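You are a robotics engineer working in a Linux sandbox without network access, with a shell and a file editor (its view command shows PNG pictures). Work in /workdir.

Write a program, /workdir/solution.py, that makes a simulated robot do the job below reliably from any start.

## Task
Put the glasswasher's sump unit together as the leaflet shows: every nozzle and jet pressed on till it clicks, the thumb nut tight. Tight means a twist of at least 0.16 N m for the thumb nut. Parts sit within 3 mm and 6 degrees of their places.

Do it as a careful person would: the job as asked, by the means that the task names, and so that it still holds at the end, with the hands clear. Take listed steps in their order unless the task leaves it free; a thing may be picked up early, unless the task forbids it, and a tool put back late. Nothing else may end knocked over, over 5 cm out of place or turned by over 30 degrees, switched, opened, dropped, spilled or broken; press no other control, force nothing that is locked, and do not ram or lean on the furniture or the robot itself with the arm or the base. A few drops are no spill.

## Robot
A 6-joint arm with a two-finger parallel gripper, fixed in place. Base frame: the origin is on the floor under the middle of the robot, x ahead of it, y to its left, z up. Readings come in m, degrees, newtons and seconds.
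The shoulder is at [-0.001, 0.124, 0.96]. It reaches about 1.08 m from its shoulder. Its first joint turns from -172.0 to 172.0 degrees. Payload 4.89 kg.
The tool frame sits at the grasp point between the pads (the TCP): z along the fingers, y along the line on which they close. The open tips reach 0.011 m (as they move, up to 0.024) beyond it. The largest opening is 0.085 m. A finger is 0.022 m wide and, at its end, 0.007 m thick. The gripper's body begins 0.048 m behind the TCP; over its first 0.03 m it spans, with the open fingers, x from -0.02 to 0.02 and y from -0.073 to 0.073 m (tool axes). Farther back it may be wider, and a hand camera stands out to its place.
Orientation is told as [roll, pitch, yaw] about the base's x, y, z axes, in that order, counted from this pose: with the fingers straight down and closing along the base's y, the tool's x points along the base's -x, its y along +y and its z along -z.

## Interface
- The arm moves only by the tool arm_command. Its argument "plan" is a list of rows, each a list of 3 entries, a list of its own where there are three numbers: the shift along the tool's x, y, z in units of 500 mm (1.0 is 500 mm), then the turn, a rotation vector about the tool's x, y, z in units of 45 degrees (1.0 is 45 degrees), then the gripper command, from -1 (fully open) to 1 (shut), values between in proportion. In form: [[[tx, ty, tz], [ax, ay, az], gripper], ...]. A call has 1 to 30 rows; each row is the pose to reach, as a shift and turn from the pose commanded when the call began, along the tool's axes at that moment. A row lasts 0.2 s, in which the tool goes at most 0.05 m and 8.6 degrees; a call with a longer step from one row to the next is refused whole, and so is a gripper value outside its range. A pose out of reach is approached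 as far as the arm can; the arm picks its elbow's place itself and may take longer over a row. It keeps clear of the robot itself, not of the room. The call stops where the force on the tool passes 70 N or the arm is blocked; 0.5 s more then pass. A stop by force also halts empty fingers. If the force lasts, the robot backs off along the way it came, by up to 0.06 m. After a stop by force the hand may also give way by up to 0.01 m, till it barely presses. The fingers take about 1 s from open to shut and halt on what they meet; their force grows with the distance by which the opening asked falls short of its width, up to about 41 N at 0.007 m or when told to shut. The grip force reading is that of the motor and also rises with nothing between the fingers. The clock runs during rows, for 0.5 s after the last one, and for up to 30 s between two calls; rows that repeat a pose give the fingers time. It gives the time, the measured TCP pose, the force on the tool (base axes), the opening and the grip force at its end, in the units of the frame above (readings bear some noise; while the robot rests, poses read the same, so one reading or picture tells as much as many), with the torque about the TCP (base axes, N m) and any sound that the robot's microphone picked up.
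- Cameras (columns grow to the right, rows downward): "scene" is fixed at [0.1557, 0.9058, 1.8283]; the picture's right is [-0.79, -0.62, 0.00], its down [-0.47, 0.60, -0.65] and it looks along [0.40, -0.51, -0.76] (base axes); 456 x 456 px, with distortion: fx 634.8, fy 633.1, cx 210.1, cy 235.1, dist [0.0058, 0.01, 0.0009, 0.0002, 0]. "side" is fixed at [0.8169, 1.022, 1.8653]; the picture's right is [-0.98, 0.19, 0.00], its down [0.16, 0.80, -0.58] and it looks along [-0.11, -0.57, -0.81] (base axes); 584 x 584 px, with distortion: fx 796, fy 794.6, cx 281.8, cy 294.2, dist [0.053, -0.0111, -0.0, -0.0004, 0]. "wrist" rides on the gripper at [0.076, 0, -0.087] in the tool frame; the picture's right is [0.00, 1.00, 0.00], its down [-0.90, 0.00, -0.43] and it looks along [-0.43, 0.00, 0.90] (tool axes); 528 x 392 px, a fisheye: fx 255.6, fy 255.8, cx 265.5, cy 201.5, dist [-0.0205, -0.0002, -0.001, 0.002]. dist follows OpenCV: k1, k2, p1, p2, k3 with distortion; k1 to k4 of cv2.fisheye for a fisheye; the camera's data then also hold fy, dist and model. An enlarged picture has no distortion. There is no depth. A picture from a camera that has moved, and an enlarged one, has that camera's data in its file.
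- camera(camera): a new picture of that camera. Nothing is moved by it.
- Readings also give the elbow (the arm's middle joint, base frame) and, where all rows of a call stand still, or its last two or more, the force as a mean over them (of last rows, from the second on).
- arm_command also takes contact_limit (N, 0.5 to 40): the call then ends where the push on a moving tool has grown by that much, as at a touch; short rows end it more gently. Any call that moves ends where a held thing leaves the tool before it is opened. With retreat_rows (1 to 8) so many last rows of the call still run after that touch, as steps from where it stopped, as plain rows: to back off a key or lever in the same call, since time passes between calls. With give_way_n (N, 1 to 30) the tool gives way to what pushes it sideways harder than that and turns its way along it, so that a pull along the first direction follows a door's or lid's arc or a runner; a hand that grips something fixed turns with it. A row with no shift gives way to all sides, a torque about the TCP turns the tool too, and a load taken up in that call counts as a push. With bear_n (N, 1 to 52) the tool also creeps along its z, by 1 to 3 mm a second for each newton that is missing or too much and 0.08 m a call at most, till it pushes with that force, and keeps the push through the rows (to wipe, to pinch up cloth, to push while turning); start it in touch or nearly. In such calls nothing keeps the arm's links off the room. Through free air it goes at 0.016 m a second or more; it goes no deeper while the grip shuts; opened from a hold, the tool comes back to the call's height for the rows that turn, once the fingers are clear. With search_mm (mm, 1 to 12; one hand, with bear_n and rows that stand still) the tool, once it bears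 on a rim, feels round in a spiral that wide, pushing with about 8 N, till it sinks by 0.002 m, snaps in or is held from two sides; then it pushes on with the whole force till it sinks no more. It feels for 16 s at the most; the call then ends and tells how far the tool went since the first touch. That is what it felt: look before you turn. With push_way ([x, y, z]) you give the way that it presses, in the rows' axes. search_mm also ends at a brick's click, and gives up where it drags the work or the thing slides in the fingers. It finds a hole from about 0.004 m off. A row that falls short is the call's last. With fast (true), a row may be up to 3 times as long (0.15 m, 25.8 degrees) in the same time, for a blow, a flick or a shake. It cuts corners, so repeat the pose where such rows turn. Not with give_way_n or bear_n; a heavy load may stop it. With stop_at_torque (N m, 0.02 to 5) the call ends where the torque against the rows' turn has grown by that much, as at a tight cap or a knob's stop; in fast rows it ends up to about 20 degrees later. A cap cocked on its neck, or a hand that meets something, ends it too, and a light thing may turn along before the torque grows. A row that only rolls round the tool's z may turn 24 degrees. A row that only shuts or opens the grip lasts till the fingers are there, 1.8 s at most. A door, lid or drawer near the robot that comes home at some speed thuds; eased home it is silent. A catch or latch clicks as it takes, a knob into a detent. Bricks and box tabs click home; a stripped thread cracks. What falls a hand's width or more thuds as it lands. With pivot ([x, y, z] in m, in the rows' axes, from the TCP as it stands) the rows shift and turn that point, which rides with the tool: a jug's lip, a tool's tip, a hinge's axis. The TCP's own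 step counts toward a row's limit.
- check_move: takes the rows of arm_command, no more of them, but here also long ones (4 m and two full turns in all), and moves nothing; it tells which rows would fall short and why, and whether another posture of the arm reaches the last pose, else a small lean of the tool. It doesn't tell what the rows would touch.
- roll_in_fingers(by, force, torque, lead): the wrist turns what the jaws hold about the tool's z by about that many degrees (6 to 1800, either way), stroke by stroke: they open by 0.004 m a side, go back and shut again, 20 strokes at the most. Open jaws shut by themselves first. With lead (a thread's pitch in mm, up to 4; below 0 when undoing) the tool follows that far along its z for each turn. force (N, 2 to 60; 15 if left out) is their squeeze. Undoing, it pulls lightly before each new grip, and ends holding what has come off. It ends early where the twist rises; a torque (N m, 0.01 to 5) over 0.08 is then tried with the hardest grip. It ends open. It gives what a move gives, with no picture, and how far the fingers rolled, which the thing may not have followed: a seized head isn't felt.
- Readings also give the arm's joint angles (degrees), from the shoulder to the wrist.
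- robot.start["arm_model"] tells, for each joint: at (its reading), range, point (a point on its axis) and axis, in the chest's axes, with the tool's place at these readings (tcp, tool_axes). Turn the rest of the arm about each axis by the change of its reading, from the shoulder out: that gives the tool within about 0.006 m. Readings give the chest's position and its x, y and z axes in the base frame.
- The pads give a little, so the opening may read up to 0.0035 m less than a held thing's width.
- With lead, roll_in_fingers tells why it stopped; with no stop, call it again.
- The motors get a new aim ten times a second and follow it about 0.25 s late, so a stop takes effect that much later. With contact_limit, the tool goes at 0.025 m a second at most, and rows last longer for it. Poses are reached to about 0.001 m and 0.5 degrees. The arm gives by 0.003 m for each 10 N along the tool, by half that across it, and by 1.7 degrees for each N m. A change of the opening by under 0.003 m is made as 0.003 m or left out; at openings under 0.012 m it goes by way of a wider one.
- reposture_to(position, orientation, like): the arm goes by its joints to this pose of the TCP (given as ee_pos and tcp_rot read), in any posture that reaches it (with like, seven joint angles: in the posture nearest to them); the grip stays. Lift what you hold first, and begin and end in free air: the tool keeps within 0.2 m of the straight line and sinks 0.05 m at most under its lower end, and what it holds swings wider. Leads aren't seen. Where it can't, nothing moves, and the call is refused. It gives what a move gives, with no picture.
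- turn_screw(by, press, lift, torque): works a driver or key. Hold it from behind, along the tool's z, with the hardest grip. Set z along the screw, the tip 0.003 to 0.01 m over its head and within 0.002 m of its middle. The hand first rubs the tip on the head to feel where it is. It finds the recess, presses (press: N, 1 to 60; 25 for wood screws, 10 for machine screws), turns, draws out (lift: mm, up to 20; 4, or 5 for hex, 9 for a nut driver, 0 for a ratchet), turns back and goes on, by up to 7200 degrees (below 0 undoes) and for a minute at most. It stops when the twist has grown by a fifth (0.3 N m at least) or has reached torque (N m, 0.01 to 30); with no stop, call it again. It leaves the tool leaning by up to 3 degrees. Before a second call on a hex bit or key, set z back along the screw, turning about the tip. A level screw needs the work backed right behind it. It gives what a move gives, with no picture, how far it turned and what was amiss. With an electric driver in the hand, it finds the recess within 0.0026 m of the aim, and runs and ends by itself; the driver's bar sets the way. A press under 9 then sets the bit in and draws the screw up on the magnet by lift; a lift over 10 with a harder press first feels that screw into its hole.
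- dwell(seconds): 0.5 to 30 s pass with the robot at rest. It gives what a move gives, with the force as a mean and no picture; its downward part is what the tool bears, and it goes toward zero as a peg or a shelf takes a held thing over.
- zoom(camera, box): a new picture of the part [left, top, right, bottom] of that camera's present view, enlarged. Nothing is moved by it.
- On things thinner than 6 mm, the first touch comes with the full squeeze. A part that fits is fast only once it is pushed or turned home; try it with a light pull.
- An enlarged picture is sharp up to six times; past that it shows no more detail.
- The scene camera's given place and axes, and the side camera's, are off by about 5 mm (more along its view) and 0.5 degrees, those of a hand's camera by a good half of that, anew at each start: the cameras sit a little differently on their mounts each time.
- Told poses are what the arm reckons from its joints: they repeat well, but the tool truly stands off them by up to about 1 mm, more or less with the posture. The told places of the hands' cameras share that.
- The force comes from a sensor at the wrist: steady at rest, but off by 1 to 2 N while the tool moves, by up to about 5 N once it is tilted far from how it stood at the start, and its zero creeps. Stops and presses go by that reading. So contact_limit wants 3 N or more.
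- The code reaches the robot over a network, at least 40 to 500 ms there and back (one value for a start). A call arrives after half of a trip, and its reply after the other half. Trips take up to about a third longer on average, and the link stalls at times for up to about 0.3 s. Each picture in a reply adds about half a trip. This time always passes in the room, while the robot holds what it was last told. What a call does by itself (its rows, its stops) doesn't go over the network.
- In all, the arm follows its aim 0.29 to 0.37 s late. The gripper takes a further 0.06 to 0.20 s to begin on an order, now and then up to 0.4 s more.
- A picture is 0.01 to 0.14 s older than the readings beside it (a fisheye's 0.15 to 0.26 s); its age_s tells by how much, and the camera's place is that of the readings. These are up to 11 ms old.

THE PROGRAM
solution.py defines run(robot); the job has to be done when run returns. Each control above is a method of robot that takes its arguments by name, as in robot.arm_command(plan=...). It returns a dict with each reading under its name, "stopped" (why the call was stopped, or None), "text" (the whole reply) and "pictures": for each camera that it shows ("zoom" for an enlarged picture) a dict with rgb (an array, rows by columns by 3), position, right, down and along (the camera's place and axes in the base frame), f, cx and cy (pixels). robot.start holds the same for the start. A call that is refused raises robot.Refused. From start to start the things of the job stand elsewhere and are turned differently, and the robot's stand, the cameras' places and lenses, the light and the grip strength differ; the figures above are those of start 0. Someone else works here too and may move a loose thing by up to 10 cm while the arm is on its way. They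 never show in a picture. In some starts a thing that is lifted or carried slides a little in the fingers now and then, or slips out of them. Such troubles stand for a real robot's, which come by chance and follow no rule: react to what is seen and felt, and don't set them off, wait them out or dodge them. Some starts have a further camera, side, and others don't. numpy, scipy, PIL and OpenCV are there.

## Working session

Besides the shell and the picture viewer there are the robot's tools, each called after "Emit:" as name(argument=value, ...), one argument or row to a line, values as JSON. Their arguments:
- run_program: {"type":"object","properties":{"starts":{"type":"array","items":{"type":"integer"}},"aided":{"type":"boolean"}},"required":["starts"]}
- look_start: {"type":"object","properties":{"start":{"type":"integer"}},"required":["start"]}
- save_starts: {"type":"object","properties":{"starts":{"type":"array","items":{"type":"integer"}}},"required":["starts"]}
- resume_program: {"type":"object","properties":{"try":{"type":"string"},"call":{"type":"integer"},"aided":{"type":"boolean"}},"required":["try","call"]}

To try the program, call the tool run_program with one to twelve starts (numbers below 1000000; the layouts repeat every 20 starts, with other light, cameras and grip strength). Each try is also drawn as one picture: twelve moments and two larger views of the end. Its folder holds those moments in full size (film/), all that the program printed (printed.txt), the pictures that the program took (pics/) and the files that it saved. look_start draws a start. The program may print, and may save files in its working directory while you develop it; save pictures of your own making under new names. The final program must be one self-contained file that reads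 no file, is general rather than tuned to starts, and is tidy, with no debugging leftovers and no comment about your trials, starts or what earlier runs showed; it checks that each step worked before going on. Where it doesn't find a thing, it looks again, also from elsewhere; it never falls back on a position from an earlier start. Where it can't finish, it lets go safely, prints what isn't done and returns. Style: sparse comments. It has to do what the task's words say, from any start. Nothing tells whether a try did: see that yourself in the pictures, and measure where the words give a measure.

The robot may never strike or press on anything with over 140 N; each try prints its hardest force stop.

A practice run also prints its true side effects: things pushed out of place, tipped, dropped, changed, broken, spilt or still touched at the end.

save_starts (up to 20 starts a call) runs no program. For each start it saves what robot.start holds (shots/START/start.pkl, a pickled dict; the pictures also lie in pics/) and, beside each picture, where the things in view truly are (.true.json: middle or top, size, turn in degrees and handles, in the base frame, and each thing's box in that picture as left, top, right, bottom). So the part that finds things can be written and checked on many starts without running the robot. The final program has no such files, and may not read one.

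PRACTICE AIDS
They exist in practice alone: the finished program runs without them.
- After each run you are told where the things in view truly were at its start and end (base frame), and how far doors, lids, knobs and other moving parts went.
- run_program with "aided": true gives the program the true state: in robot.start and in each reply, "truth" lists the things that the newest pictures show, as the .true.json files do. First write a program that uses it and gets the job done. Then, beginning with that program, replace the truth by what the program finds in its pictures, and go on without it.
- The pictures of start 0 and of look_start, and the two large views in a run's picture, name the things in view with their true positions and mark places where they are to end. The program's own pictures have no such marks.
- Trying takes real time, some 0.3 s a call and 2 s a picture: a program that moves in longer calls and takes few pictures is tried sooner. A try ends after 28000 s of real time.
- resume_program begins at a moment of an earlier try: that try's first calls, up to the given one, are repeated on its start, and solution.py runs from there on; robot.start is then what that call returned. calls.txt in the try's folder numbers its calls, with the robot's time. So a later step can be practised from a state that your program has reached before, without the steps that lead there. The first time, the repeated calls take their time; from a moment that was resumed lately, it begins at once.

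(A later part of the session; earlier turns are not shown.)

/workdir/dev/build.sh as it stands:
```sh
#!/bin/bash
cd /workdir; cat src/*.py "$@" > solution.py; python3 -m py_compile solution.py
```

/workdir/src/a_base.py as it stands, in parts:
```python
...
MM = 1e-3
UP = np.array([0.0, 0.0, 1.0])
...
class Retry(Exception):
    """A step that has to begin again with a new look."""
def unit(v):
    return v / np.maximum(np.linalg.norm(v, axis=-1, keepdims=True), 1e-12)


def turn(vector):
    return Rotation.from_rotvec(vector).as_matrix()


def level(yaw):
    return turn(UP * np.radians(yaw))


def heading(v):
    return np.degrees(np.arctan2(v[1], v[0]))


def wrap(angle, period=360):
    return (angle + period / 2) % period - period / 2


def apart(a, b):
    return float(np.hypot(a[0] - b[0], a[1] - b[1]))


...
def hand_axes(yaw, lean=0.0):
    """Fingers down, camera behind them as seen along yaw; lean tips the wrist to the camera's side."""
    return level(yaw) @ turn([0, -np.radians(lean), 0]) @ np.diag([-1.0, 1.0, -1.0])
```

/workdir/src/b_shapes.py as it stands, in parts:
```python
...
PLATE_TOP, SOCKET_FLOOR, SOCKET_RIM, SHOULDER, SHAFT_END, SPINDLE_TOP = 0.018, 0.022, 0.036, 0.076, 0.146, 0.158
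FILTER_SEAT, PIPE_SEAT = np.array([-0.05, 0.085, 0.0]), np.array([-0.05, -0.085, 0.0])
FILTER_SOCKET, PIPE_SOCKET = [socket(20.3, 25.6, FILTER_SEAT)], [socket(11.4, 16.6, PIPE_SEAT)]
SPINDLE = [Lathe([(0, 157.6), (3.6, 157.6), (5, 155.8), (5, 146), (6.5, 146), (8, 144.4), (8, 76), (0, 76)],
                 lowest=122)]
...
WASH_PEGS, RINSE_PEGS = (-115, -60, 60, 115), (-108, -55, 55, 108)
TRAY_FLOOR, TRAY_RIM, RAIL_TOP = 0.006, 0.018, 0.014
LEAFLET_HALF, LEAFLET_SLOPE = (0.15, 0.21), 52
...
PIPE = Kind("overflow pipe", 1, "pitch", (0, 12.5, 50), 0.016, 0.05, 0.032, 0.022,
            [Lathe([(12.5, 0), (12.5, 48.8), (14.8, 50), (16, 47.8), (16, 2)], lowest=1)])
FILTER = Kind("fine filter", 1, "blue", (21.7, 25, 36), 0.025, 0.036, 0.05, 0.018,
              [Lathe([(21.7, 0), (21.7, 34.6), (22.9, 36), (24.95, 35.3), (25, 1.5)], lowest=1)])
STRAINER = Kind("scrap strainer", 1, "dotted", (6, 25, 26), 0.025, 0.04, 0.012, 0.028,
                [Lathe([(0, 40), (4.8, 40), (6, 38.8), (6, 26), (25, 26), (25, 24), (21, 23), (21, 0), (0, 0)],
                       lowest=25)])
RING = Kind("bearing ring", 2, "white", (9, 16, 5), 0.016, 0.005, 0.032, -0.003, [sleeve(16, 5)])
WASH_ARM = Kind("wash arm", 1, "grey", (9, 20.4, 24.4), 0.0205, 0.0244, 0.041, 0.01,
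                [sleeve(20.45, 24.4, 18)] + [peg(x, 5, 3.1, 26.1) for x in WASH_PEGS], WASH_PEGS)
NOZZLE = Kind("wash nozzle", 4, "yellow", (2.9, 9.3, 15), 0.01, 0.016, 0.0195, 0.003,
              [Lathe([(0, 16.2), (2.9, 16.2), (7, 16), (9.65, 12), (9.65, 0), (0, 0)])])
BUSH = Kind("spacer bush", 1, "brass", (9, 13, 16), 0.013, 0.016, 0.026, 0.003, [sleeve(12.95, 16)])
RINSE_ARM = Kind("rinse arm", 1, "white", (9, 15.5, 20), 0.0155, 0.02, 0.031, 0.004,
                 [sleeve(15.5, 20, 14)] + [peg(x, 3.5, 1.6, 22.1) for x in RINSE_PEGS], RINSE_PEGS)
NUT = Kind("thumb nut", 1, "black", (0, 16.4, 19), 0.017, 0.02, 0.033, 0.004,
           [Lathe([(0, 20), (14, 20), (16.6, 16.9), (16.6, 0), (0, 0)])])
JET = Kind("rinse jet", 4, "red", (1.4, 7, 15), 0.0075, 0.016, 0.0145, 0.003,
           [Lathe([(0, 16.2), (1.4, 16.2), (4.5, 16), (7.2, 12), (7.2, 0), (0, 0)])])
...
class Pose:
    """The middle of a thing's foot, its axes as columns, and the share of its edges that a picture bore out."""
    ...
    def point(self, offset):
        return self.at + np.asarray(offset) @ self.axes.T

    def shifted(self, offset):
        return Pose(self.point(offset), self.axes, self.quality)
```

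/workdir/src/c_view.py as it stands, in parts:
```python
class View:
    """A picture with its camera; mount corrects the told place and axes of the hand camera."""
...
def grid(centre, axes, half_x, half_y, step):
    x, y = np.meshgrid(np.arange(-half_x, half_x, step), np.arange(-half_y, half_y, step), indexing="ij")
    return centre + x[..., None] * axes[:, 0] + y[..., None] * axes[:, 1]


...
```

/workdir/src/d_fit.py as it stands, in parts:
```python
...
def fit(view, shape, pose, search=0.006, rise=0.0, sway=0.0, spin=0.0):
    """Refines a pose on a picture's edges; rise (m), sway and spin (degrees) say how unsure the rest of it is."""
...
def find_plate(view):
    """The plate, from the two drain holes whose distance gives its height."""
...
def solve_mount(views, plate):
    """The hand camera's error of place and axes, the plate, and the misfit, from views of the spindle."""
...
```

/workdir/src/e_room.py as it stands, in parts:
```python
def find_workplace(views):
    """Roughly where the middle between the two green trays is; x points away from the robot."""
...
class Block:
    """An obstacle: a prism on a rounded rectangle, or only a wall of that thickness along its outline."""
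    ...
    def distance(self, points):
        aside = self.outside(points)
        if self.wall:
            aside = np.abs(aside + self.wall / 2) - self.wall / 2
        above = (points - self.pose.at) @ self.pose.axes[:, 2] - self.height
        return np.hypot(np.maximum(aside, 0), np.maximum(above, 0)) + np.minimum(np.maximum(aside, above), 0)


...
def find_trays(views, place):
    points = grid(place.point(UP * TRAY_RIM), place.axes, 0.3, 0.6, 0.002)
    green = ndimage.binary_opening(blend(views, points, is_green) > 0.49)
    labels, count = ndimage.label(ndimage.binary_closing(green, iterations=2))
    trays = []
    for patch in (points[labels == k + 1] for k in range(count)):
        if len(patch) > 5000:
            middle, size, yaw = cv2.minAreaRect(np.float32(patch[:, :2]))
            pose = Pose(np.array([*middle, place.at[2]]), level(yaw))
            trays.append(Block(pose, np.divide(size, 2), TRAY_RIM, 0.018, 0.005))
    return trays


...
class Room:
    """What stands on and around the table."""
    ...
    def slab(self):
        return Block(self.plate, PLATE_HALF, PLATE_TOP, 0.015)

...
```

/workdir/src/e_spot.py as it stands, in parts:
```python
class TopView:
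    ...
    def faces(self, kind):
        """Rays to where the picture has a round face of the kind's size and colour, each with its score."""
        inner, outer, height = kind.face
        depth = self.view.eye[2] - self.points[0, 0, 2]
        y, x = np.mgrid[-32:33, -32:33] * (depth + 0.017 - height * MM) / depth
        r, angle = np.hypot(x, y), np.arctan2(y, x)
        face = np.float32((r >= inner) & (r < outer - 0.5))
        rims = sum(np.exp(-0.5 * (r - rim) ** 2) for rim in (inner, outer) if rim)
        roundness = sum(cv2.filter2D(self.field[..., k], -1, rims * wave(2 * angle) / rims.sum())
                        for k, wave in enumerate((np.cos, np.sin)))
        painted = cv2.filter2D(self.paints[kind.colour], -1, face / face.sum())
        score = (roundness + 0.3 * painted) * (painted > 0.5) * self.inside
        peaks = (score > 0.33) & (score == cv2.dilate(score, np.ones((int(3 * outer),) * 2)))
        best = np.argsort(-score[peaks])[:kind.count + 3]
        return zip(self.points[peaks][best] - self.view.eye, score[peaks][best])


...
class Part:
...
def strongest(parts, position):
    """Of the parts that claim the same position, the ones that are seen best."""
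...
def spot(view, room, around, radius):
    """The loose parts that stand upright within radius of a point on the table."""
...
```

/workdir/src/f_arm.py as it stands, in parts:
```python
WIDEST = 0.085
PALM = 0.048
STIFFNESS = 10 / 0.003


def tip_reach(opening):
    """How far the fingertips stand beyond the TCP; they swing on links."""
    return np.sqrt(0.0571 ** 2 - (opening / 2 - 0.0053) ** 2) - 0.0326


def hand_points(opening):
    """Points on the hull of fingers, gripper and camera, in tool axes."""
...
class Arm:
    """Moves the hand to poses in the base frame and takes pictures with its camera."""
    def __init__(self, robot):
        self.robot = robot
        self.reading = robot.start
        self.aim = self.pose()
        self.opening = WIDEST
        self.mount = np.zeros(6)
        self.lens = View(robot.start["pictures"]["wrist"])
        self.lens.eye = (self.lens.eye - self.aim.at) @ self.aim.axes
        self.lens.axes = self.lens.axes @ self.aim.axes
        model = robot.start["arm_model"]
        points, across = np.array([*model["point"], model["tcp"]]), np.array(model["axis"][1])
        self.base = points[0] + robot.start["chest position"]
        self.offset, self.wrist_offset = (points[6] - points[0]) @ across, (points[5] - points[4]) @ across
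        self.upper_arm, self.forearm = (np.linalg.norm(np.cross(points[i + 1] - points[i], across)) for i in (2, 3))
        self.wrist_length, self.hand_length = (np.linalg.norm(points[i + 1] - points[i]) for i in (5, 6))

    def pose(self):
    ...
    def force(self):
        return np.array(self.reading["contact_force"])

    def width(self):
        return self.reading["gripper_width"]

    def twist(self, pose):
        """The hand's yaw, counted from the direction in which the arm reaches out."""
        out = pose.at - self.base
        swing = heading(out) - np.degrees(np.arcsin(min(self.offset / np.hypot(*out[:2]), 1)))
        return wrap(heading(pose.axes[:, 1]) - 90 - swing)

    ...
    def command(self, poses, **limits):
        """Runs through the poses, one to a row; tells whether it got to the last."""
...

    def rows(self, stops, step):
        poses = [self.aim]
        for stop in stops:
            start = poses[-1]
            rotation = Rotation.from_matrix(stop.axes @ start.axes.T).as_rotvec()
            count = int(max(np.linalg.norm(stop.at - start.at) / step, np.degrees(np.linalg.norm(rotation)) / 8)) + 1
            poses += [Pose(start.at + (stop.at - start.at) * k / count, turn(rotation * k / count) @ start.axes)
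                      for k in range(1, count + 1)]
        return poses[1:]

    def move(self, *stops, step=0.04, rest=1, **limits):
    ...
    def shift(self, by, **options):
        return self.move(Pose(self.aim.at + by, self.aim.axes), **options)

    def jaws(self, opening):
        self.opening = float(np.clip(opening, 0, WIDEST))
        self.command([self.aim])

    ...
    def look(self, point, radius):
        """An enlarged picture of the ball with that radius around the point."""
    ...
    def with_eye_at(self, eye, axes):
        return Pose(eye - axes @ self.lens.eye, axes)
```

```bash
cd /workdir && python3 - <<'E'
s=open('src/f_arm.py').read()
s=s.replace('''        self.wrist_length, self.hand_length = (np.linalg.norm(points[i + 1] - points[i]) for i in (5, 6))
''','''        self.wrist_length, self.hand_length = (abs((points[7] - points[5]) @ model["axis"][i]) for i in (5, 6))
''')
s=s.replace('''    def rows(self, stops, step):
        poses = [self.aim]''','''    def rows(self, stops, step):
        poses = [self.aim]''')
s=s.replace('''    def jaws(self''','''    def settle(self, pose, within=0.0004):
        """Moves there and takes up what the joints' friction leaves over."""
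        arrived = self.move(pose, step=0.02)
        for _ in range(3):
            error = pose.at - self.pose().at
            if not arrived or np.hypot(*error[:2]) < within:
                break
            arrived = self.command([Pose(self.aim.at + 0.8 * error, self.aim.axes)] * 2)
        return arrived

    def lower(self, z, limit, step=0.002):
        """Lowers the TCP to that height, or till the push has grown by limit; tells how much was left."""
        self.shift(UP * (z - self.pose().at[2]), step=step, contact_limit=limit)
        return self.pose().at[2] - z

    def jaws(self''')
open('src/f_arm.py','w').write(s)
s=open('src/e_room.py').read()
s=s.replace("place.point(UP * TRAY_RIM), place.axes","place.point(UP * 0.008), place.axes").replace("is_green) > 0.49","is_green) > 0.5")
open('src/e_room.py','w').write(s)
s=open('src/b_shapes.py').read()
s=s.replace("0.006, 0.018, 0.014","0.006, 0.014, 0.014")
s+='''
    def raised(self, by):
        return Pose(self.at + UP * by, self.axes, self.quality)

    def __matmul__(self, other):
        return Pose(self.point(other.at), self.axes @ other.axes, other.quality)

    def inverse(self):
        return Pose(-self.at @ self.axes, self.axes.T)
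'''
open('src/b_shapes.py','w').write(s)
s=open('src/e_spot.py').read()
s=s.replace('''        inner, outer, height = kind.face
        depth''','''        inner, outer, height = kind.face
        if self.paints[kind.colour].sum() < outer ** 2 - inner ** 2:
            return []
        depth''')
s=s.replace("rims * wave(2 * angle) / rims.sum())","np.float32(rims * wave(2 * angle) / rims.sum()))")
open('src/e_spot.py','w').write(s)
E
cat > src/g_job.py <<'E'


class Job:
    def __init__(self, robot):
        self.robot, self.arm = robot, Arm(robot)
        self.place = self.room = self.held = None
        self.loose, self.fitted = [], []

    # Getting about

    def blocks(self, but=None):
        plate = self.room.plate
        posts = [(FILTER_SEAT, 0.03, SOCKET_RIM), (PIPE_SEAT, 0.021, SOCKET_RIM),
                 (np.zeros(3), 0.018, SHOULDER), (np.zeros(3), 0.008, SHAFT_END), (np.zeros(3), 0.005, SPINDLE_TOP)]
        return ([Block(plate.shifted(at), (r, r), height, r) for at, r, height in posts]
                + [self.room.slab()] + self.room.trays + self.room.fences
                + [block for part in self.loose + self.fitted if part is not but for block in part.blocks()])

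    def clearance(self, poses, opening, blocks, load=np.zeros((0, 3))):
        """The least room that hand, wrist and load have at these poses; more is asked far from the fingertips."""
        joints = [self.arm.joints(pose) for pose in poses]
        if any(housings is None for housings in joints):
            return -1.0
        hull = np.vstack([hand_points(opening), load])
        margins = np.r_[np.clip(-0.12 * hull[:, 2], 0, 0.012), [HOUSING + 0.015] * 3]
        points = np.array([np.vstack([pose.point(hull), housings]) for pose, housings in zip(poses, joints)])
        return min((block.distance(points) - margins).min() for block in blocks)

    def load(self):
        if not self.held:
            return np.zeros((0, 3))
        hull = [grid(block.pose.point(UP * z), block.pose.axes, *np.add(block.half, 1e-4), min(block.half))
                for block in self.held.blocks() for z in (0, block.height)]
        return np.vstack([points.reshape(-1, 3) for points in hull])

    def in_reach(self, pose):
        """The pose, drawn level towards the robot as far as the arm needs."""
        inward = unit((self.arm.base - pose.at) * [1, 1, 0])
        drawn = (Pose(pose.at + inward * pull, pose.axes) for pull in np.arange(0, 0.3, 0.01))
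        return next((nearer for nearer in drawn if self.arm.joints(nearer) is not None), pose)

    def routes(self, goal):
        """Ways up, across and down to the goal, the low and straight ones first."""
        arm, start = self.arm, self.arm.aim
        swing = heading(goal.at - arm.base) - heading(start.at - arm.base) + arm.twist(goal) - arm.twist(start)
        swing += wrap(heading(goal.axes[:, 1]) - heading(start.axes[:, 1]) - swing)
        for z in np.arange(0, 0.26, 0.03) + max(start.at[2], goal.at[2]):
            first, last = (self.in_reach(end.raised(z - end.at[2])) for end in (start, goal))
            rise, fall = (self.in_reach(end.raised(min(z - end.at[2], 0.04))) for end in (start, goal))
            halfway = level(swing / 2) @ start.axes
            yield [rise, first, Pose((first.at + last.at) / 2, halfway), last, fall, goal]
            for middle in (last.at, first.at, np.append(self.place.point([-0.1, -0.1, 0])[:2], z)):
                yield [rise, first, *(Pose(middle, axes) for axes in (start.axes, halfway, goal.axes)), last, fall, goal]

    def travel(self, goal):
        arm, blocks, load = self.arm, self.blocks() if self.room else [], self.load()
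        if not blocks:
            top = arm.aim.raised(max(0, goal.at[2] - arm.aim.at[2]))
            return self.go(top, goal)
        wanted = min(0.02, self.clearance([arm.aim, goal], arm.opening, blocks, load) - 0.001)
        for route in self.routes(goal):
            if self.clearance(arm.rows(route, 0.015), arm.opening, blocks, load) > wanted:
                return self.go(*route)
        raise Retry("no free way")

    def go(self, *route):
        if not self.arm.move(*route):
            raise Retry("the hand was held up on its way")

    # Looking

    def vantage(self, point, height):
        """Takes the camera above a point on the table."""
        axes = hand_axes(heading(self.place.axes[:, 0]))
        eyes = (point + (self.place.at - point) * k + UP * height for k in np.arange(0, 1, 0.05))
        poses = (self.in_reach(self.arm.with_eye_at(eye, axes)) for eye in eyes)
        self.travel(next(pose for pose in poses
                         if not self.room or self.clearance([pose], WIDEST, self.blocks()) > 0.02))

    def find_room(self):
        arm = self.arm
        self.place = find_workplace([View(self.robot.start["pictures"][name]) for name in ("scene", "wrist")])
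        self.vantage(self.place.point([-0.08, 0, 0]), 0.42)
        plate = find_plate(arm.look(self.place.at, 0.18))
        tip, views = plate.point(UP * SPINDLE_TOP), []
        for yaw, lean, ahead, height in CALIBRATION:
            axes = hand_axes(heading(self.place.axes[:, 0]) + yaw, lean)
            pose = Pose(tip - axes @ [ahead, 0, height], axes)
            if arm.joints(pose) is not None and arm.move(pose):
                views.append(arm.look(tip - UP * 0.012, 0.02))
        arm.mount, plate, misfit = solve_mount(views, plate)
        self.place.at[2] = plate.at[2]
        tiles = []
        for y in (-0.28, 0, 0.28):
            self.vantage(self.place.point([-0.06, y, 0]), 0.44)
            middles = [self.place.point([x, 1.25 * y, 0]) for x in (-0.07, 0.17)]
            tiles += [(arm.look(middle, 0.21), middle) for middle in middles]
        self.room = Room([view for view, _ in tiles], self.place, plate)
        self.loose = strongest([part for view, middle in tiles for part in spot(view, self.room, middle, 0.28)],
                               lambda part: part.pose.at)

    # Taking

    def grasp(self, part):
        """The pose and the opening that take the part with the most room and the least lean."""
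        kind, arm, blocks = part.kind, self.arm, self.blocks(part)
        yaws = heading(part.pose.axes[:, 0]) + np.array([0, 180]) if kind.pegs else np.arange(0, 360, 10)
        if kind is RING:
            yaws = heading(self.place.axes[:, 0]) + np.array([-10, 0, 10, 170, 180, 190])
        options = []
        for lean in (0,) if kind.pegs else (0, 10, 18, 25, 32):
            inset = 0.006 * min(lean / 20, 1)
            tips = part.pose.at + UP * (kind.hold_at + (0.011 - inset) * np.sin(np.radians(lean)))
            for yaw in yaws:
                axes = hand_axes(yaw, lean)
                pose = Pose(tips - axes @ [inset, 0, tip_reach(kind.width)], axes)
                for gap in (0.007, 0.003):
                    opening = kind.width + 2 * gap
                    free = self.clearance([pose.raised(z) for z in (0, 0.02, 0.06)], opening, blocks)
                    merit = min(free, 0.006) + 0.03 * min(free, 0.04) + 0.3 * gap - 1e-4 * lean
                    options.append((merit - 8e-6 * abs(arm.twist(pose)), free, pose, opening))
            _, free, pose, opening = max(options, key=lambda option: option[0])
            if free > 0.005:
                break
        if free < 0:
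            raise Retry(f"no room to take the {kind.name}")
        return pose, opening

    def pick(self, part):
        kind, arm = part.kind, self.arm
        pose, arm.opening = self.grasp(part)
        above = kind.height - kind.hold_at
        self.travel(pose.raised(above + 0.03))
        seen = fit(arm.look(part.top(), 0.09 if kind.pegs else 0.035), kind.shape, part.pose, 0.008, rise=0.0005,
                   spin=2 if kind.pegs else 0)
        note("seen", seen, part.pose)
        if seen.quality < 0.4:
            raise Retry(f"the {kind.name} isn't where it was")
        pose = seen @ part.pose.inverse() @ pose
        pose.at[2] += part.pose.at[2] - seen.at[2]
        arm.settle(pose.raised(above + 0.006), 0.0008)
        if arm.lower(pose.at[2], 5, 0.004) > 0.002:
            raise Retry("the fingers met something")
        arm.jaws(0)
        if abs(arm.width() - kind.width + 0.001) > 0.0035:
            raise Retry(f"the fingers didn't get the {kind.name}")
        self.loose.remove(part)
        self.held = Part(kind, arm.pose().inverse() @ Pose(np.append(seen.at[:2], part.pose.at[2]), seen.axes))
        self.held.pose.at[1] = 0
        self.check_held()
        arm.shift(UP * 0.04, step=0.015, rest=0)

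    def check_held(self):
        kind, arm = self.held.kind, self.arm
        if abs(arm.width() - kind.width + 0.001) > 0.0035:
            raise Retry(f"the {kind.name} slipped out")
        guess = arm.pose() @ self.held.pose
        view = arm.look(guess.point(UP * kind.height / 2), 0.09 if kind.pegs else kind.radius + 0.012)
        seen = fit(view, kind.shape, guess, 0.004, rise=0.002, sway=4, spin=3 if kind.pegs else 0)
        note("held", arm.pose().inverse() @ seen, self.held.pose)
        if seen.quality > 0.3:
            self.held.pose = arm.pose().inverse() @ seen

    # Fitting

    def hand_for(self, seat):
        """The hand's pose that has the held part on its seat with room around it and the seat in view."""
        kind, arm, blocks = self.held.kind, self.arm, self.blocks()
        sight = np.linspace(arm.lens.eye, [0.03, 0, 0.01], 12)
        options = []
        for yaw in (0, 180) if kind.pegs else range(0, 360, 10):
            pose = Pose(seat.at, seat.axes @ level(yaw)) @ self.held.pose.inverse()
            free = self.clearance([pose.raised(0.015), pose.raised(0.1)], kind.width + 0.012, blocks, sight)
            effort = abs(arm.twist(pose)) + abs(arm.twist(pose) - arm.twist(arm.aim))
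            options.append((min(free, 0.012) - 1e-5 * effort, yaw))
        return Pose(seat.at, seat.axes @ level(max(options)[1]))

    def bring(self, seat, mouth, shape, owner, mark):
        """Holds the part just over its seat, mouth high above it, after a look at the shape that bears the seat."""
        arm, seat = self.arm, self.hand_for(seat)
        hover = (seat @ self.held.pose.inverse()).raised(mouth + 0.02)
        aside = level(heading(hover.axes[:, 1]) - 90) @ [0.04, 0.035 * bool(self.held.kind.pegs), 0]
        self.travel(Pose(hover.at + aside, hover.axes))
        seen = fit(arm.look(*mark), shape, owner, 0.006, rise=0.0003)
        note("seat", seen, owner)
        if seen.quality < 0.35:
            raise Retry("the seat isn't where it was")
        seat = Pose(seat.at + (seen.at - owner.at) * [1, 1, 0], seat.axes)
        self.check_held()
        goal = seat @ self.held.pose.inverse()
        arm.settle(goal.raised(mouth + 0.004))
        return seat, goal

    def release(self, seat):
        kind = self.held.kind
        self.arm.jaws(kind.width + 0.012)
        self.fitted.append(Part(kind, seat))
        self.held = None

    def into_socket(self, offset, shape, height, mouth):
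        plate = self.room.plate
        seat, goal = self.bring(plate.shifted(offset + UP * height), mouth, shape[0], shape[1],
                                (plate.point(offset + UP * (height + mouth)), 0.038))
        note("left", self.arm.lower(goal.at[2] - 0.001, 6))
        self.release(seat)
        self.arm.shift(UP * 0.05, step=0.015)

    def onto_spindle(self, height, yaw=0):
        plate, arm = self.room.plate, self.arm
        seat, goal = self.bring(Pose(plate.point(UP * height), plate.axes @ level(yaw)), SPINDLE_TOP - height,
                                SPINDLE, plate, (plate.point(UP * SHAFT_END), 0.02))
        lowest = plate.at[2] + SPINDLE_TOP - PALM + 0.003
        note("left", arm.lower(max(goal.at[2] - 0.001, lowest), 8, 0.004), lowest - goal.at[2])
        if self.held.kind is NUT:
            for _ in range(3):
                arm.reading = self.robot.roll_in_fingers(by=1800, force=20, torque=0.3, lead=1.5)
                arm.aim = arm.pose()
                if arm.reading["stopped"] or "twist" in arm.reading["text"]:
                    break
        self.release(seat)
        arm.shift(UP * (plate.at[2] + SPINDLE_TOP + 0.045 - arm.aim.at[2]), step=0.015)

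    def onto_peg(self, carrier, index):
        arm, kind = self.arm, self.held.kind
        seat = carrier.pose.shifted([carrier.kind.pegs[index] * MM, 0, carrier.kind.height - 0.0062])
        seat, goal = self.bring(seat, 0.008, [carrier.kind.shape[index + 1]], carrier.pose, (seat.at + UP * 0.008, 0.02))
        note("left", arm.lower(goal.at[2] - 0.001, 5, 0.001))
        for _ in range(8):
            arm.shift(-UP * 0.002, step=0.001)
            if "click" in arm.reading["text"] or arm.force()[2] > 48:
                break
        arm.shift(UP * arm.force()[2] / STIFFNESS, step=0.003)
        self.release(seat)
        arm.shift(UP * 0.03, step=0.015)
        arm.look(seat.at, 0.02)

    def measure_arm(self, carrier):
        self.vantage(self.room.plate.point([-0.05, 0, 0]), 0.36)
        seen = fit(self.arm.look(carrier.top(), 0.15), carrier.kind.shape, carrier.pose, 0.003, spin=4)
        note("arm", seen, carrier.pose)
        carrier.pose = seen

    def take(self, kind):
        note("----", kind.name)
        self.pick(min((part for part in self.loose if part.kind is kind),
                      key=lambda part: apart(part.pose.at, self.place.at)))

    def assemble(self):
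        self.find_room()
        plate = self.room.plate
        self.take(PIPE)
        self.into_socket(PIPE_SEAT, (PIPE_SOCKET, plate), SOCKET_FLOOR, 0.014)
        self.take(FILTER)
        self.into_socket(FILTER_SEAT, (FILTER_SOCKET, plate), SOCKET_FLOOR, 0.014)
        self.take(STRAINER)
        self.into_socket(FILTER_SEAT, (FILTER.shape, self.fitted[-1].pose), SOCKET_FLOOR + 0.012, 0.024)
        self.take(RING)
        self.onto_spindle(SHOULDER)
        self.take(WASH_ARM)
        self.onto_spindle(0.081, 90)
        wash = self.fitted[-1]
        self.measure_arm(wash)
        for index in (1, 2, 0, 3):
            self.take(NOZZLE)
            self.onto_peg(wash, index)
        self.take(BUSH)
        self.onto_spindle(0.105)
        self.take(RINSE_ARM)
        self.onto_spindle(0.121)
        rinse = self.fitted[-1]
        self.take(RING)
        self.onto_spindle(0.141)
        self.take(NUT)
        self.onto_spindle(0.146)
        self.measure_arm(rinse)
        for index in (1, 2, 0, 3):
            self.take(JET)
            self.onto_peg(rinse, index)
        self.measure_arm(rinse)


def run(robot):
    Job(robot).assemble()
E
sed -i 's/^PALM = 0.048/PALM = 0.048\nHOUSING = 0.048/' src/f_arm.py
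python3 - <<'E'
s=open('/workdir/src/f_arm.py').read()
s=s.replace('''STIFFNESS = 10 / 0.003
''','''STIFFNESS = 10 / 0.003
CALIBRATION = [(90, 0, 0.03, 0.17), (90, 0, 0, 0.035), (90, 0, 0.076, 0.035), (0, 0, 0.076, 0.035), (0, -22, 0.02, 0.04),
               (0, 20, 0.02, 0.04), (0, 0, 0, 0.035), (-90, 0, 0, 0.035), (-90, 0, 0.076, 0.035), (-90, 0, 0.03, 0.17)]
''')
s=s.replace('''            count = int(max(np.linalg.norm(stop.at - start.at) / step, np.degrees(np.linalg.norm(rotation)) / 8)) + 1
''','''            length = max(np.linalg.norm(stop.at - start.at) / step, np.degrees(np.linalg.norm(rotation)) / 8)
            count = int(length + 0.999)
''').replace("        return poses[1:]\n","        return poses[1:] or [stops[-1]]\n")
open('/workdir/src/f_arm.py','w').write(s)
E
cat > dev/x_debug.py <<'E'


import pickle, re, time
_LOG = open("log.txt", "w")
def note(*a):
    out = []
    if len(a) == 3 and isinstance(a[1], Pose):
        r = Rotation.from_matrix(a[1].axes @ a[2].axes.T).as_rotvec(degrees=True)
        out = [a[0], f"q={a[1].quality:.2f} at={np.round(a[1].at*1000,1).tolist()} d={np.round((a[1].at-a[2].at)*1000,1).tolist()} r={np.round(r,1).tolist()}"]
    else:
        out = [f"{x*1000:.1f}" if isinstance(x, (float, np.floating)) else str(x) for x in a]
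    print("#", *out, file=_LOG, flush=True)

class _Spy:
    def __init__(self, robot):
        self._r, self.start, self.Refused, self.n = robot, robot.start, robot.Refused, 0
    def __getattr__(self, name):
        def call(**k):
            r = getattr(self._r, name)(**k); self.n += 1
            arg = {a: (len(b) if a == "plan" else b) for a, b in k.items() if a not in ("camera", "box")}
            if "ee_pos" in r and name not in ("zoom", "camera"):
                extra = [l for l in r["text"].splitlines() if not re.match(r"(time_s|ee_pos|tcp_rot|contact_force|moment|gripper_width|grip_force|joint angles|elbow|chest)", l)]
                print(self.n, name.replace("arm_command", "mv"), *[f"{a}={b}" for a, b in arg.items()], f"t={r['time_s']:.0f}", np.round(np.array(r["ee_pos"]) * 1000, 1).tolist(), np.round(r["tcp_rot"], 1).tolist(), "F", np.round(r["contact_force"], 1).tolist(), "M", np.round(r["moment"], 2).tolist(), f"w={r['gripper_width']*1000:.1f}", "|", " ".join(extra), file=_LOG, flush=True)
            else:
                print(self.n, name, file=_LOG, flush=True)
            return r
        return call

_run = run
_Job = Job
_jobs = []
class Job(_Job):
    def __init__(self, robot):
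        super().__init__(robot); _jobs.append(self)
def run(robot):
    t = time.process_time()
    try:
        _run(_Spy(robot))
    finally:
        note("mount", _jobs[0].arm.mount.tolist(), "cpu", int(time.process_time() - t))
E
dev/build.sh dev/x_debug.py
```

```text
(no output)
```

Emit:
run_program(
  starts=[21],
)

```text
start 21: the program crashed; ended at 595 s after 282 calls; force stops 0; side effects: arms rinse2 is still touched; picture: runs/008_start21/film.png
truly, at the start (base frame, m): sump plate middle [0.704, 0.136, 0.799], turned -88.0 degrees; fine filter middle [0.825, -0.094, 0.744], turned -90.0 degrees; scrap strainer middle [0.825, -0.168, 0.746], turned -90.0 degrees; overflow pipe middle [0.819, -0.232, 0.751], turned -90.0 degrees; bearing ring middle [0.821, 0.35, 0.736], turned -89.0 degrees; wash arm middle [0.733, 0.482, 0.739], turned -179.0 degrees; spacer bush middle [0.552, 0.225, 0.728], turned -87.0 degrees; rinse arm middle [0.734, 0.415, 0.737], turned -179.0 degrees; bearing ring middle [0.746, 0.349, 0.736], turned -89.0 degrees; wash nozzle middle [0.547, -0.154, 0.728], turned 168.0 degrees; wash nozzle middle [0.552, 0.024, 0.728], turned -147.0 degrees; wash nozzle middle [0.547, -0.328, 0.728], turned -59.0 degrees; wash nozzle middle [0.918, -0.295, 0.728], turned -159.0 degrees; rinse jet middle [0.604, -0.331, 0.728], turned 2.0 degrees; rinse jet middle [0.815, -0.358, 0.728], turned 174.0 degrees; rinse jet middle [0.533, -0.015, 0.728], turned -177.0 degrees
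truly, at the end (base frame, m): sump plate middle [0.704, 0.136, 0.799], turned -88.0 degrees; fine filter middle [0.653, 0.22, 0.76], turned -38.0 degrees; scrap strainer middle [0.652, 0.22, 0.774], turned -58.0 degrees; overflow pipe middle [0.656, 0.05, 0.767], turned -19.0 degrees; bearing ring middle [0.705, 0.136, 0.862], turned -97.0 degrees; wash arm middle [0.704, 0.137, 0.813], turned 100.0 degrees; spacer bush middle [0.705, 0.137, 0.832], turned -95.0 degrees; rinse arm middle [0.705, 0.136, 0.851], turned -178.0 degrees; bearing ring middle [0.704, 0.137, 0.797], turned -98.0 degrees; wash nozzle middle [0.715, 0.078, 0.831], turned 176.0 degrees; wash nozzle middle [0.694, 0.196, 0.826], turned -127.0 degrees; wash nozzle middle [0.682, 0.032, 0.752], turned 124.0 degrees; wash nozzle middle [0.685, 0.25, 0.831], turned -70.0 degrees; rinse jet middle [0.604, -0.331, 0.728], turned 2.0 degrees; rinse jet middle [0.815, -0.358, 0.728], turned 174.0 degrees; rinse jet middle [0.687, 0.136, 0.895], turned -155.0 degrees
Traceback (most recent call last):
  File "solution.py", line 1080, in run
    _run(_Spy(robot))
    ~~~~^^^^^^^^^^^^^
  File "solution.py", line 1042, in run
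    Job(robot).assemble()
    ~~~~~~~~~~~~~~~~~~~^^
  File "solution.py", line 1037, in assemble
    self.onto_peg(rinse, index)
    ~~~~~~~~~~~~~^^^^^^^^^^^^^^
  File "solution.py", line 985, in onto_peg
    seat, goal = self.bring(seat, 0.008, [carrier.kind.shape[index + 1]], carrier.pose, (seat.at + UP * 0.008, 0.02))
                 ~~~~~~~~~~^^^^^^^^^^^^^^^^^^^^^^^^^^^^^^^^^^^^^^^^^^^^^^^^^^^^^^^^^^^^^^^^^^^^^^^^^^^^^^^^^^^^^^^^^^
  File "solution.py", line 942, in bring
    self.travel(Pose(hover.at + aside, hover.axes))
    ~~~~~~~~~~~^^^^^^^^^^^^^^^^^^^^^^^^^^^^^^^^^^^^
  File "solution.py", line 822, in travel
    return self.go(*route)
           ~~~~~~~^^^^^^^^
  File "solution.py", line 827, in go
    raise Retry("the hand was held up on its way")
<run_path>.Retry: the hand was held up on its way
```

```bash
cd /workdir; sed -n '30,62p' runs/008_start21/log.txt | cut -c1-330
```

```text
30 zoom
31 zoom
# ---- overflow pipe
32 mv plan=26 t=58 [817.9, -231.1, 830.9] [-0.2, -10.3, -80.2] F [-0.4, -0.4, 0.5] M [0.06, -0.1, 0.01] w=46.4 | joints allow a turn about the tool's z of: [120.0, -230.0]
33 zoom
# seen q=0.63 at=[819.1, -231.8, 725.7] d=[0.4, -0.3, 0.2] r=[-0.0, -0.0, 0.0]
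34 mv plan=3 t=59 [818.5, -230.9, 806.8] [-0.2, -10.2, -80.2] F [-0.3, -0.4, 0.3] M [0.05, -0.08, 0.02] w=46.4 | joints allow a turn about the tool's z of: [120.0, -230.0]
35 mv plan=10 contact_limit=5 t=62 [818.5, -230.8, 772.6] [-0.2, -10.2, -80.2] F [-0.3, -0.1, 0.4] M [0.02, -0.07, 0.0] w=46.4 | joints allow a turn about the tool's z of: [120.0, -230.0]
36 mv plan=1 t=63 [818.4, -230.8, 772.6] [0.1, -10.1, -80.2] F [-0.6, -0.3, 0.7] M [0.04, -0.06, 0.01] w=31.7 | mean force: [-0.51, -0.23, 0.74] joints allow a turn about the tool's z of: [120.0, -230.0]
37 zoom
# held q=0.49 at=[6.5, -0.4, 46.2] d=[-0.6, -0.4, -0.5] r=[0.0, -0.3, -0.0]
38 mv plan=3 t=65 [818.5, -230.9, 813.1] [0.2, -10.1, -80.2] F [-0.8, -0.3, -0.3] M [0.04, -0.14, 0.0] w=31.7 | joints allow a turn about the tool's z of: [120.0, -230.0]
39 mv plan=13 t=68 [694.6, 44.4, 823.1] [0.4, -9.9, -8.1] F [-0.2, -0.5, 0.0] M [0.07, -0.03, 0.03] w=31.7 | joints allow a turn about the tool's z of: [170.0, -170.0]
40 zoom
# seat q=0.90 at=[703.9, 137.0, 719.3] d=[-0.3, 0.1, -0.1] r=[0.0, -0.0, -0.0]
41 zoom
# held q=0.45 at=[7.8, 0.1, 45.8] d=[1.2, 0.5, -0.4] r=[-0.3, 0.7, 0.1]
42 mv plan=4 t=70 [656.0, 50.3, 806.8] [-0.3, -10.4, -8.0] F [0.0, 0.0, 0.6] M [0.01, 0.01, -0.01] w=31.7 | joints allow a turn about the tool's z of: [170.0, -170.0]
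43 mv plan=11 contact_limit=6 t=73 [655.7, 50.2, 788.6] [-0.3, -10.4, -8.0] F [0.1, -0.7, 0.5] M [0.14, -0.05, 0.02] w=31.7 | joints allow a turn about the tool's z of: [170.0, -170.0] stopped in row 11: the force on the tool changed by as much as was asked; the commanded pose now lies on the row's line, as far along as the tool
# left 1.7
44 mv plan=1 t=74 [655.7, 50.1, 788.6] [-0.3, -10.4, -8.0] F [0.1, -0.5, 0.6] M [0.08, 0.02, 0.01] w=44.5 | mean force: [-0.08, -0.38, 0.55] joints allow a turn about the tool's z of: [170.0, -170.0]
45 mv plan=5 t=76 [655.7, 50.1, 838.7] [-0.3, -10.4, -8.0] F [0.1, -0.3, -0.2] M [0.04, 0.0, -0.02] w=44.5 | joints allow a turn about the tool's z of: [170.0, -170.0]
# ---- fine filter
46 mv plan=8 t=78 [824.7, -93.5, 812.0] [0.1, 0.1, -49.9] F [-0.7, -0.1, 0.5] M [0.02, -0.12, -0.01] w=64.3 | joints allow a turn about the tool's z of: [140.0, -200.0]
47 zoom
# seen q=0.88 at=[825.1, -93.4, 726.1] d=[0.4, -0.1, 0.7] r=[-0.0, -0.0, 0.0]
48 mv plan=3 t=80 [824.9, -93.6, 788.0] [0.1, 0.0, -49.9] F [-0.2, -0.2, 0.4] M [0.04, -0.06, 0.0] w=64.3 | joints allow a turn about the tool's z of: [140.0, -200.0]
49 mv plan=7 contact_limit=5 t=82 [825.0, -93.7, 765.2] [0.1, 0.0, -49.9] F [-0.6, -0.2, 0.4] M [0.03, -0.11, 0.0] w=64.3 | joints allow a turn about the tool's z of: [140.0, -200.0]
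50 mv plan=1 t=84 [825.0, -93.7, 765.4] [0.1, 0.0, -49.9] F [-0.6, -0.4, 0.5] M [0.06, -0.11, 0.0] w=49.6 | mean force: [-0.52, -0.28, 0.58] joints allow a turn about the tool's z of: [140.0, -200.0]
51 zoom
# held q=0.83 at=[-0.1, -0.3, 39.7] d=[-0.3, -0.3, -0.2] r=[-0.1, 0.0, 0.0]
52 mv plan=3 t=85 [825.0, -93.6, 804.5] [0.1, 0.0, -49.9] F [-0.1, -0.3, -0.7] M [0.05, -0.03, -0.02] w=49.6 | joints allow a turn about the tool's z of: [140.0, -200.0]
53 mv plan=18 t=90 [692.1, 222.6, 814.9] [0.1, 0.2, 1.7] F [-0.4, 0.2, 0.8] M [-0.02, -0.07, 0.0] w=49.6 | joints allow a turn about the tool's z of: [170.0, -180.0]
```

View /workdir/runs/008_start21/film.png

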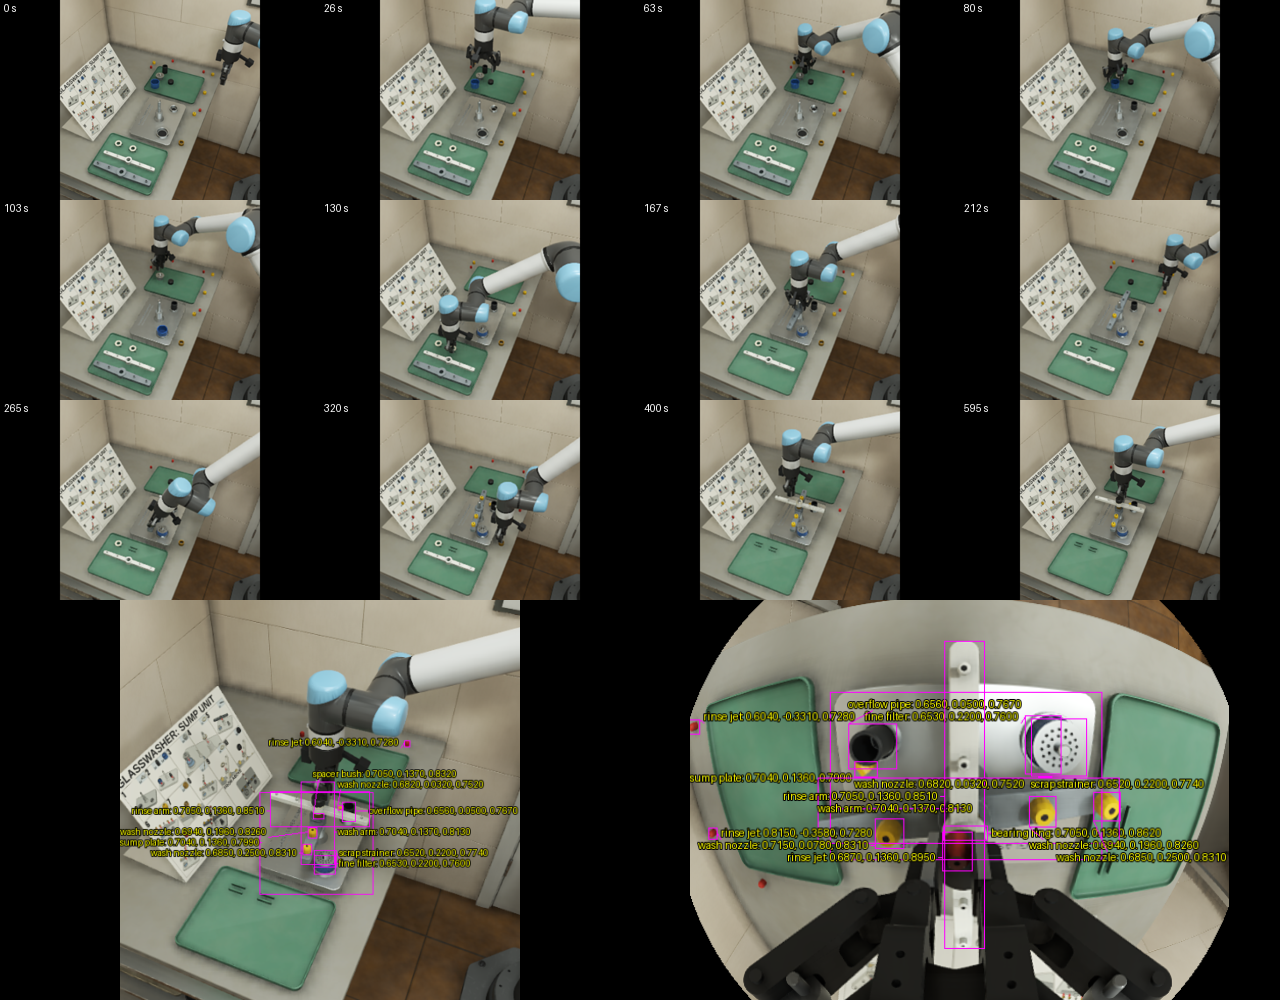

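```bash
cd /workdir && cat > dev/log.sh <<'E'
#!/bin/bash
# usage: log.sh dir from to
sed -n "$2,$3p" /workdir/runs/$1/log.txt | grep -v ' zoom$' | sed -e 's/joints allow a turn[^]]*]//' -e 's/mean force: [^]]*]//' -e 's/the force on the tool changed by as much as was asked; the commanded pose now lies on the row.s line, as far along as the tool got/TOUCH/' -e 's/, / /g' -e 's/ plan=/ /' -e 's/contact_limit/lim/' | cut -c1-${4:-260}
E
chmod +x dev/log.sh; grep -n '^#' runs/008_start21/log.txt | sed 's/, / /g' | sed -n '7,200p'
```

```text
52:# ---- fine filter
55:# seen q=0.88 at=[825.1 -93.4 726.1] d=[0.4 -0.1 0.7] r=[-0.0 -0.0 0.0]
60:# held q=0.83 at=[-0.1 -0.3 39.7] d=[-0.3 -0.3 -0.2] r=[-0.1 0.0 0.0]
64:# seat q=0.79 at=[704.8 136.9 719.7] d=[0.6 -0.1 0.3] r=[0.0 0.0 0.0]
66:# held q=0.80 at=[0.1 -0.4 39.3] d=[0.1 -0.2 -0.5] r=[-0.0 -0.0 -0.0]
69:# left 1.7
72:# ---- scrap strainer
75:# seen q=0.90 at=[825.1 -167.4 725.7] d=[0.8 0.3 0.2] r=[0.0 -0.0 0.0]
80:# held q=0.68 at=[0.2 -0.8 52.3] d=[-0.1 -0.8 -0.3] r=[0.9 0.0 -0.0]
84:# seat q=0.85 at=[652.5 220.6 741.8] d=[0.6 0.5 0.3] r=[0.0 -0.0 0.0]
86:# held q=0.63 at=[-0.4 -0.5 52.1] d=[-0.5 0.2 -0.2] r=[-0.2 -0.0 0.0]
89:# left 1.0
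92:# ---- bearing ring
95:# seen q=0.87 at=[745.7 349.2 733.7] d=[0.5 -0.4 0.3] r=[0.0 -0.0 0.0]
100:# held q=0.87 at=[0.0 0.2 20.1] d=[0.1 0.2 -0.3] r=[-0.2 0.0 -0.0]
104:# seat q=0.76 at=[704.3 137.1 719.5] d=[0.1 0.2 0.1] r=[0.0 0.0 -0.0]
106:# held q=0.75 at=[0.2 0.5 19.9] d=[0.2 0.3 -0.2] r=[0.2 -0.0 -0.0]
109:# left 0.1 17.1
112:# ---- wash arm
115:# seen q=0.80 at=[732.6 482.8 725.4] d=[0.2 -0.5 -0.0] r=[0.0 -0.0 -0.1]
120:# held q=0.69 at=[-0.7 0.7 33.4] d=[-0.5 0.7 0.5] r=[-0.8 -0.5 0.1]
124:# seat q=0.83 at=[704.2 137.2 719.4] d=[-0.0 0.2 -0.0] r=[0.0 0.0 -0.0]
126:# held q=0.68 at=[-0.7 -0.2 33.7] d=[0.0 -0.9 0.3] r=[0.4 -0.1 -0.2]
131:# left 0.6 -1.7
136:# arm q=0.80 at=[703.9 137.5 800.4] d=[-0.3 0.3 -0.0] r=[0.0 -0.0 -0.1]
137:# ---- wash nozzle
140:# seen q=0.67 at=[552.0 24.1 719.6] d=[-0.2 -1.0 0.2] r=[0.0 0.0 0.0]
145:# held q=0.70 at=[1.0 -0.0 27.0] d=[0.2 -0.0 -0.3] r=[0.1 0.0 -0.0]
149:# seat q=0.89 at=[703.8 137.0 800.5] d=[-0.1 -0.5 0.0] r=[0.0 -0.0 0.0]
151:# held q=0.69 at=[1.0 -0.2 27.0] d=[-0.0 -0.2 0.0] r=[-0.1 0.0 0.0]
154:# left 4.8
167:# ---- wash nozzle
170:# seen q=0.69 at=[547.4 -153.3 719.6] d=[0.7 -0.8 0.1] r=[0.0 -0.0 0.0]
175:# held q=0.74 at=[-0.4 -0.1 27.0] d=[-0.1 -0.1 -0.1] r=[-0.1 0.0 0.0]
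179:# seat q=0.94 at=[703.8 135.4 800.5] d=[-0.1 -2.1 0.0] r=[-0.0 -0.0 -0.0]
181:# held q=0.72 at=[0.1 -0.4 27.3] d=[0.5 -0.4 0.3] r=[0.0 0.1 0.0]
185:# left 4.3
198:# ---- wash nozzle
201:# seen q=0.59 at=[918.1 -294.3 719.7] d=[0.9 -0.1 0.2] r=[-0.0 -0.0 0.0]
206:# held q=0.74 at=[7.6 -0.0 28.9] d=[-0.3 -0.0 0.0] r=[-0.2 0.0 0.1]
210:# seat q=0.99 at=[701.4 136.7 800.5] d=[-2.5 -0.8 0.0] r=[0.0 -0.0 -0.0]
212:# held q=0.73 at=[7.7 -0.2 28.6] d=[0.1 -0.2 -0.3] r=[-0.0 0.1 0.0]
215:# left 1.5
228:# ---- wash nozzle
231:# seen q=0.63 at=[547.9 -327.3 719.5] d=[1.0 -0.8 0.0] r=[0.0 -0.0 0.0]
237:# held q=0.79 at=[7.3 -0.1 29.1] d=[0.1 -0.1 -0.1] r=[-0.0 0.0 0.0]
241:# seat q=0.97 at=[705.7 136.0 800.4] d=[1.8 -1.5 -0.0] r=[0.0 0.0 0.0]
243:# held q=0.78 at=[6.9 -0.3 29.0] d=[-0.5 -0.2 -0.1] r=[-0.0 0.1 0.0]
246:# left 2.1
259:# ---- spacer bush
262:# seen q=0.89 at=[552.6 225.6 719.9] d=[-0.2 -0.9 0.5] r=[0.0 -0.0 0.0]
268:# held q=0.86 at=[0.2 0.0 26.1] d=[0.5 0.0 -0.9] r=[-0.2 0.1 -0.0]
272:# seat q=0.79 at=[704.1 136.6 719.5] d=[-0.1 -0.3 0.1] r=[0.0 -0.0 -0.0]
274:# held q=0.83 at=[0.4 -0.3 26.2] d=[0.2 -0.4 0.1] r=[-0.0 -0.1 0.0]
277:# left 0.8 -18.2
280:# ---- rinse arm
283:# seen q=0.76 at=[734.2 414.8 725.6] d=[0.3 -0.5 0.1] r=[0.0 -0.0 -0.1]
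288:# held q=0.68 at=[-0.1 -0.0 28.3] d=[-0.2 -0.0 -0.0] r=[-0.2 0.0 -0.0]
292:# seat q=0.75 at=[704.3 137.2 719.5] d=[0.1 0.3 0.0] r=[0.0 0.0 -0.0]
294:# held q=0.70 at=[0.4 -0.1 28.1] d=[0.5 -0.1 -0.2] r=[0.0 -0.1 0.0]
300:# left 0.3 -36.1
303:# ---- bearing ring
306:# seen q=0.85 at=[820.7 350.7 733.7] d=[0.5 -0.5 0.2] r=[0.0 -0.0 0.0]
311:# held q=0.85 at=[0.2 -0.1 20.8] d=[0.5 -0.1 -0.6] r=[0.0 -0.0 0.0]
315:# seat q=0.82 at=[704.3 137.1 719.5] d=[0.1 0.2 0.0] r=[0.0 0.0 -0.0]
317:# held q=0.76 at=[-0.0 0.3 21.0] d=[-0.3 0.4 0.2] r=[-0.0 0.0 -0.0]
323:# left 1.2 -49.0
326:# ---- thumb nut
329:# seen q=0.47 at=[752.2 -155.9 725.6] d=[0.5 -0.6 0.2] r=[0.0 0.0 0.0]
334:# held q=0.64 at=[0.1 -0.3 27.0] d=[0.3 -0.3 -0.3] r=[0.2 0.4 0.0]
338:# seat q=0.69 at=[704.5 136.6 719.5] d=[0.3 -0.4 0.0] r=[0.0 0.0 -0.0]
340:# held q=0.56 at=[-0.0 -0.0 26.8] d=[-0.1 0.3 -0.2] r=[-0.2 -0.1 0.0]
346:# left 10.4 -59.8
354:# arm q=0.58 at=[704.1 137.0 840.4] d=[-0.2 -0.2 -0.0] r=[0.0 -0.0 -0.1]
355:# ---- rinse jet
358:# seen q=0.70 at=[532.7 -14.6 719.4] d=[-0.4 -1.3 -0.0] r=[-0.0 -0.0 0.0]
363:# held q=0.55 at=[0.3 -0.3 26.9] d=[-0.3 -0.3 -0.2] r=[-0.2 -0.4 -0.0]
366:# mount [0.001739802254777558 -0.0016571647283098625 0.0009256394361640921 0.005705245521340837 -0.002157254031972077 -0.005110330899181324] cpu 29
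```

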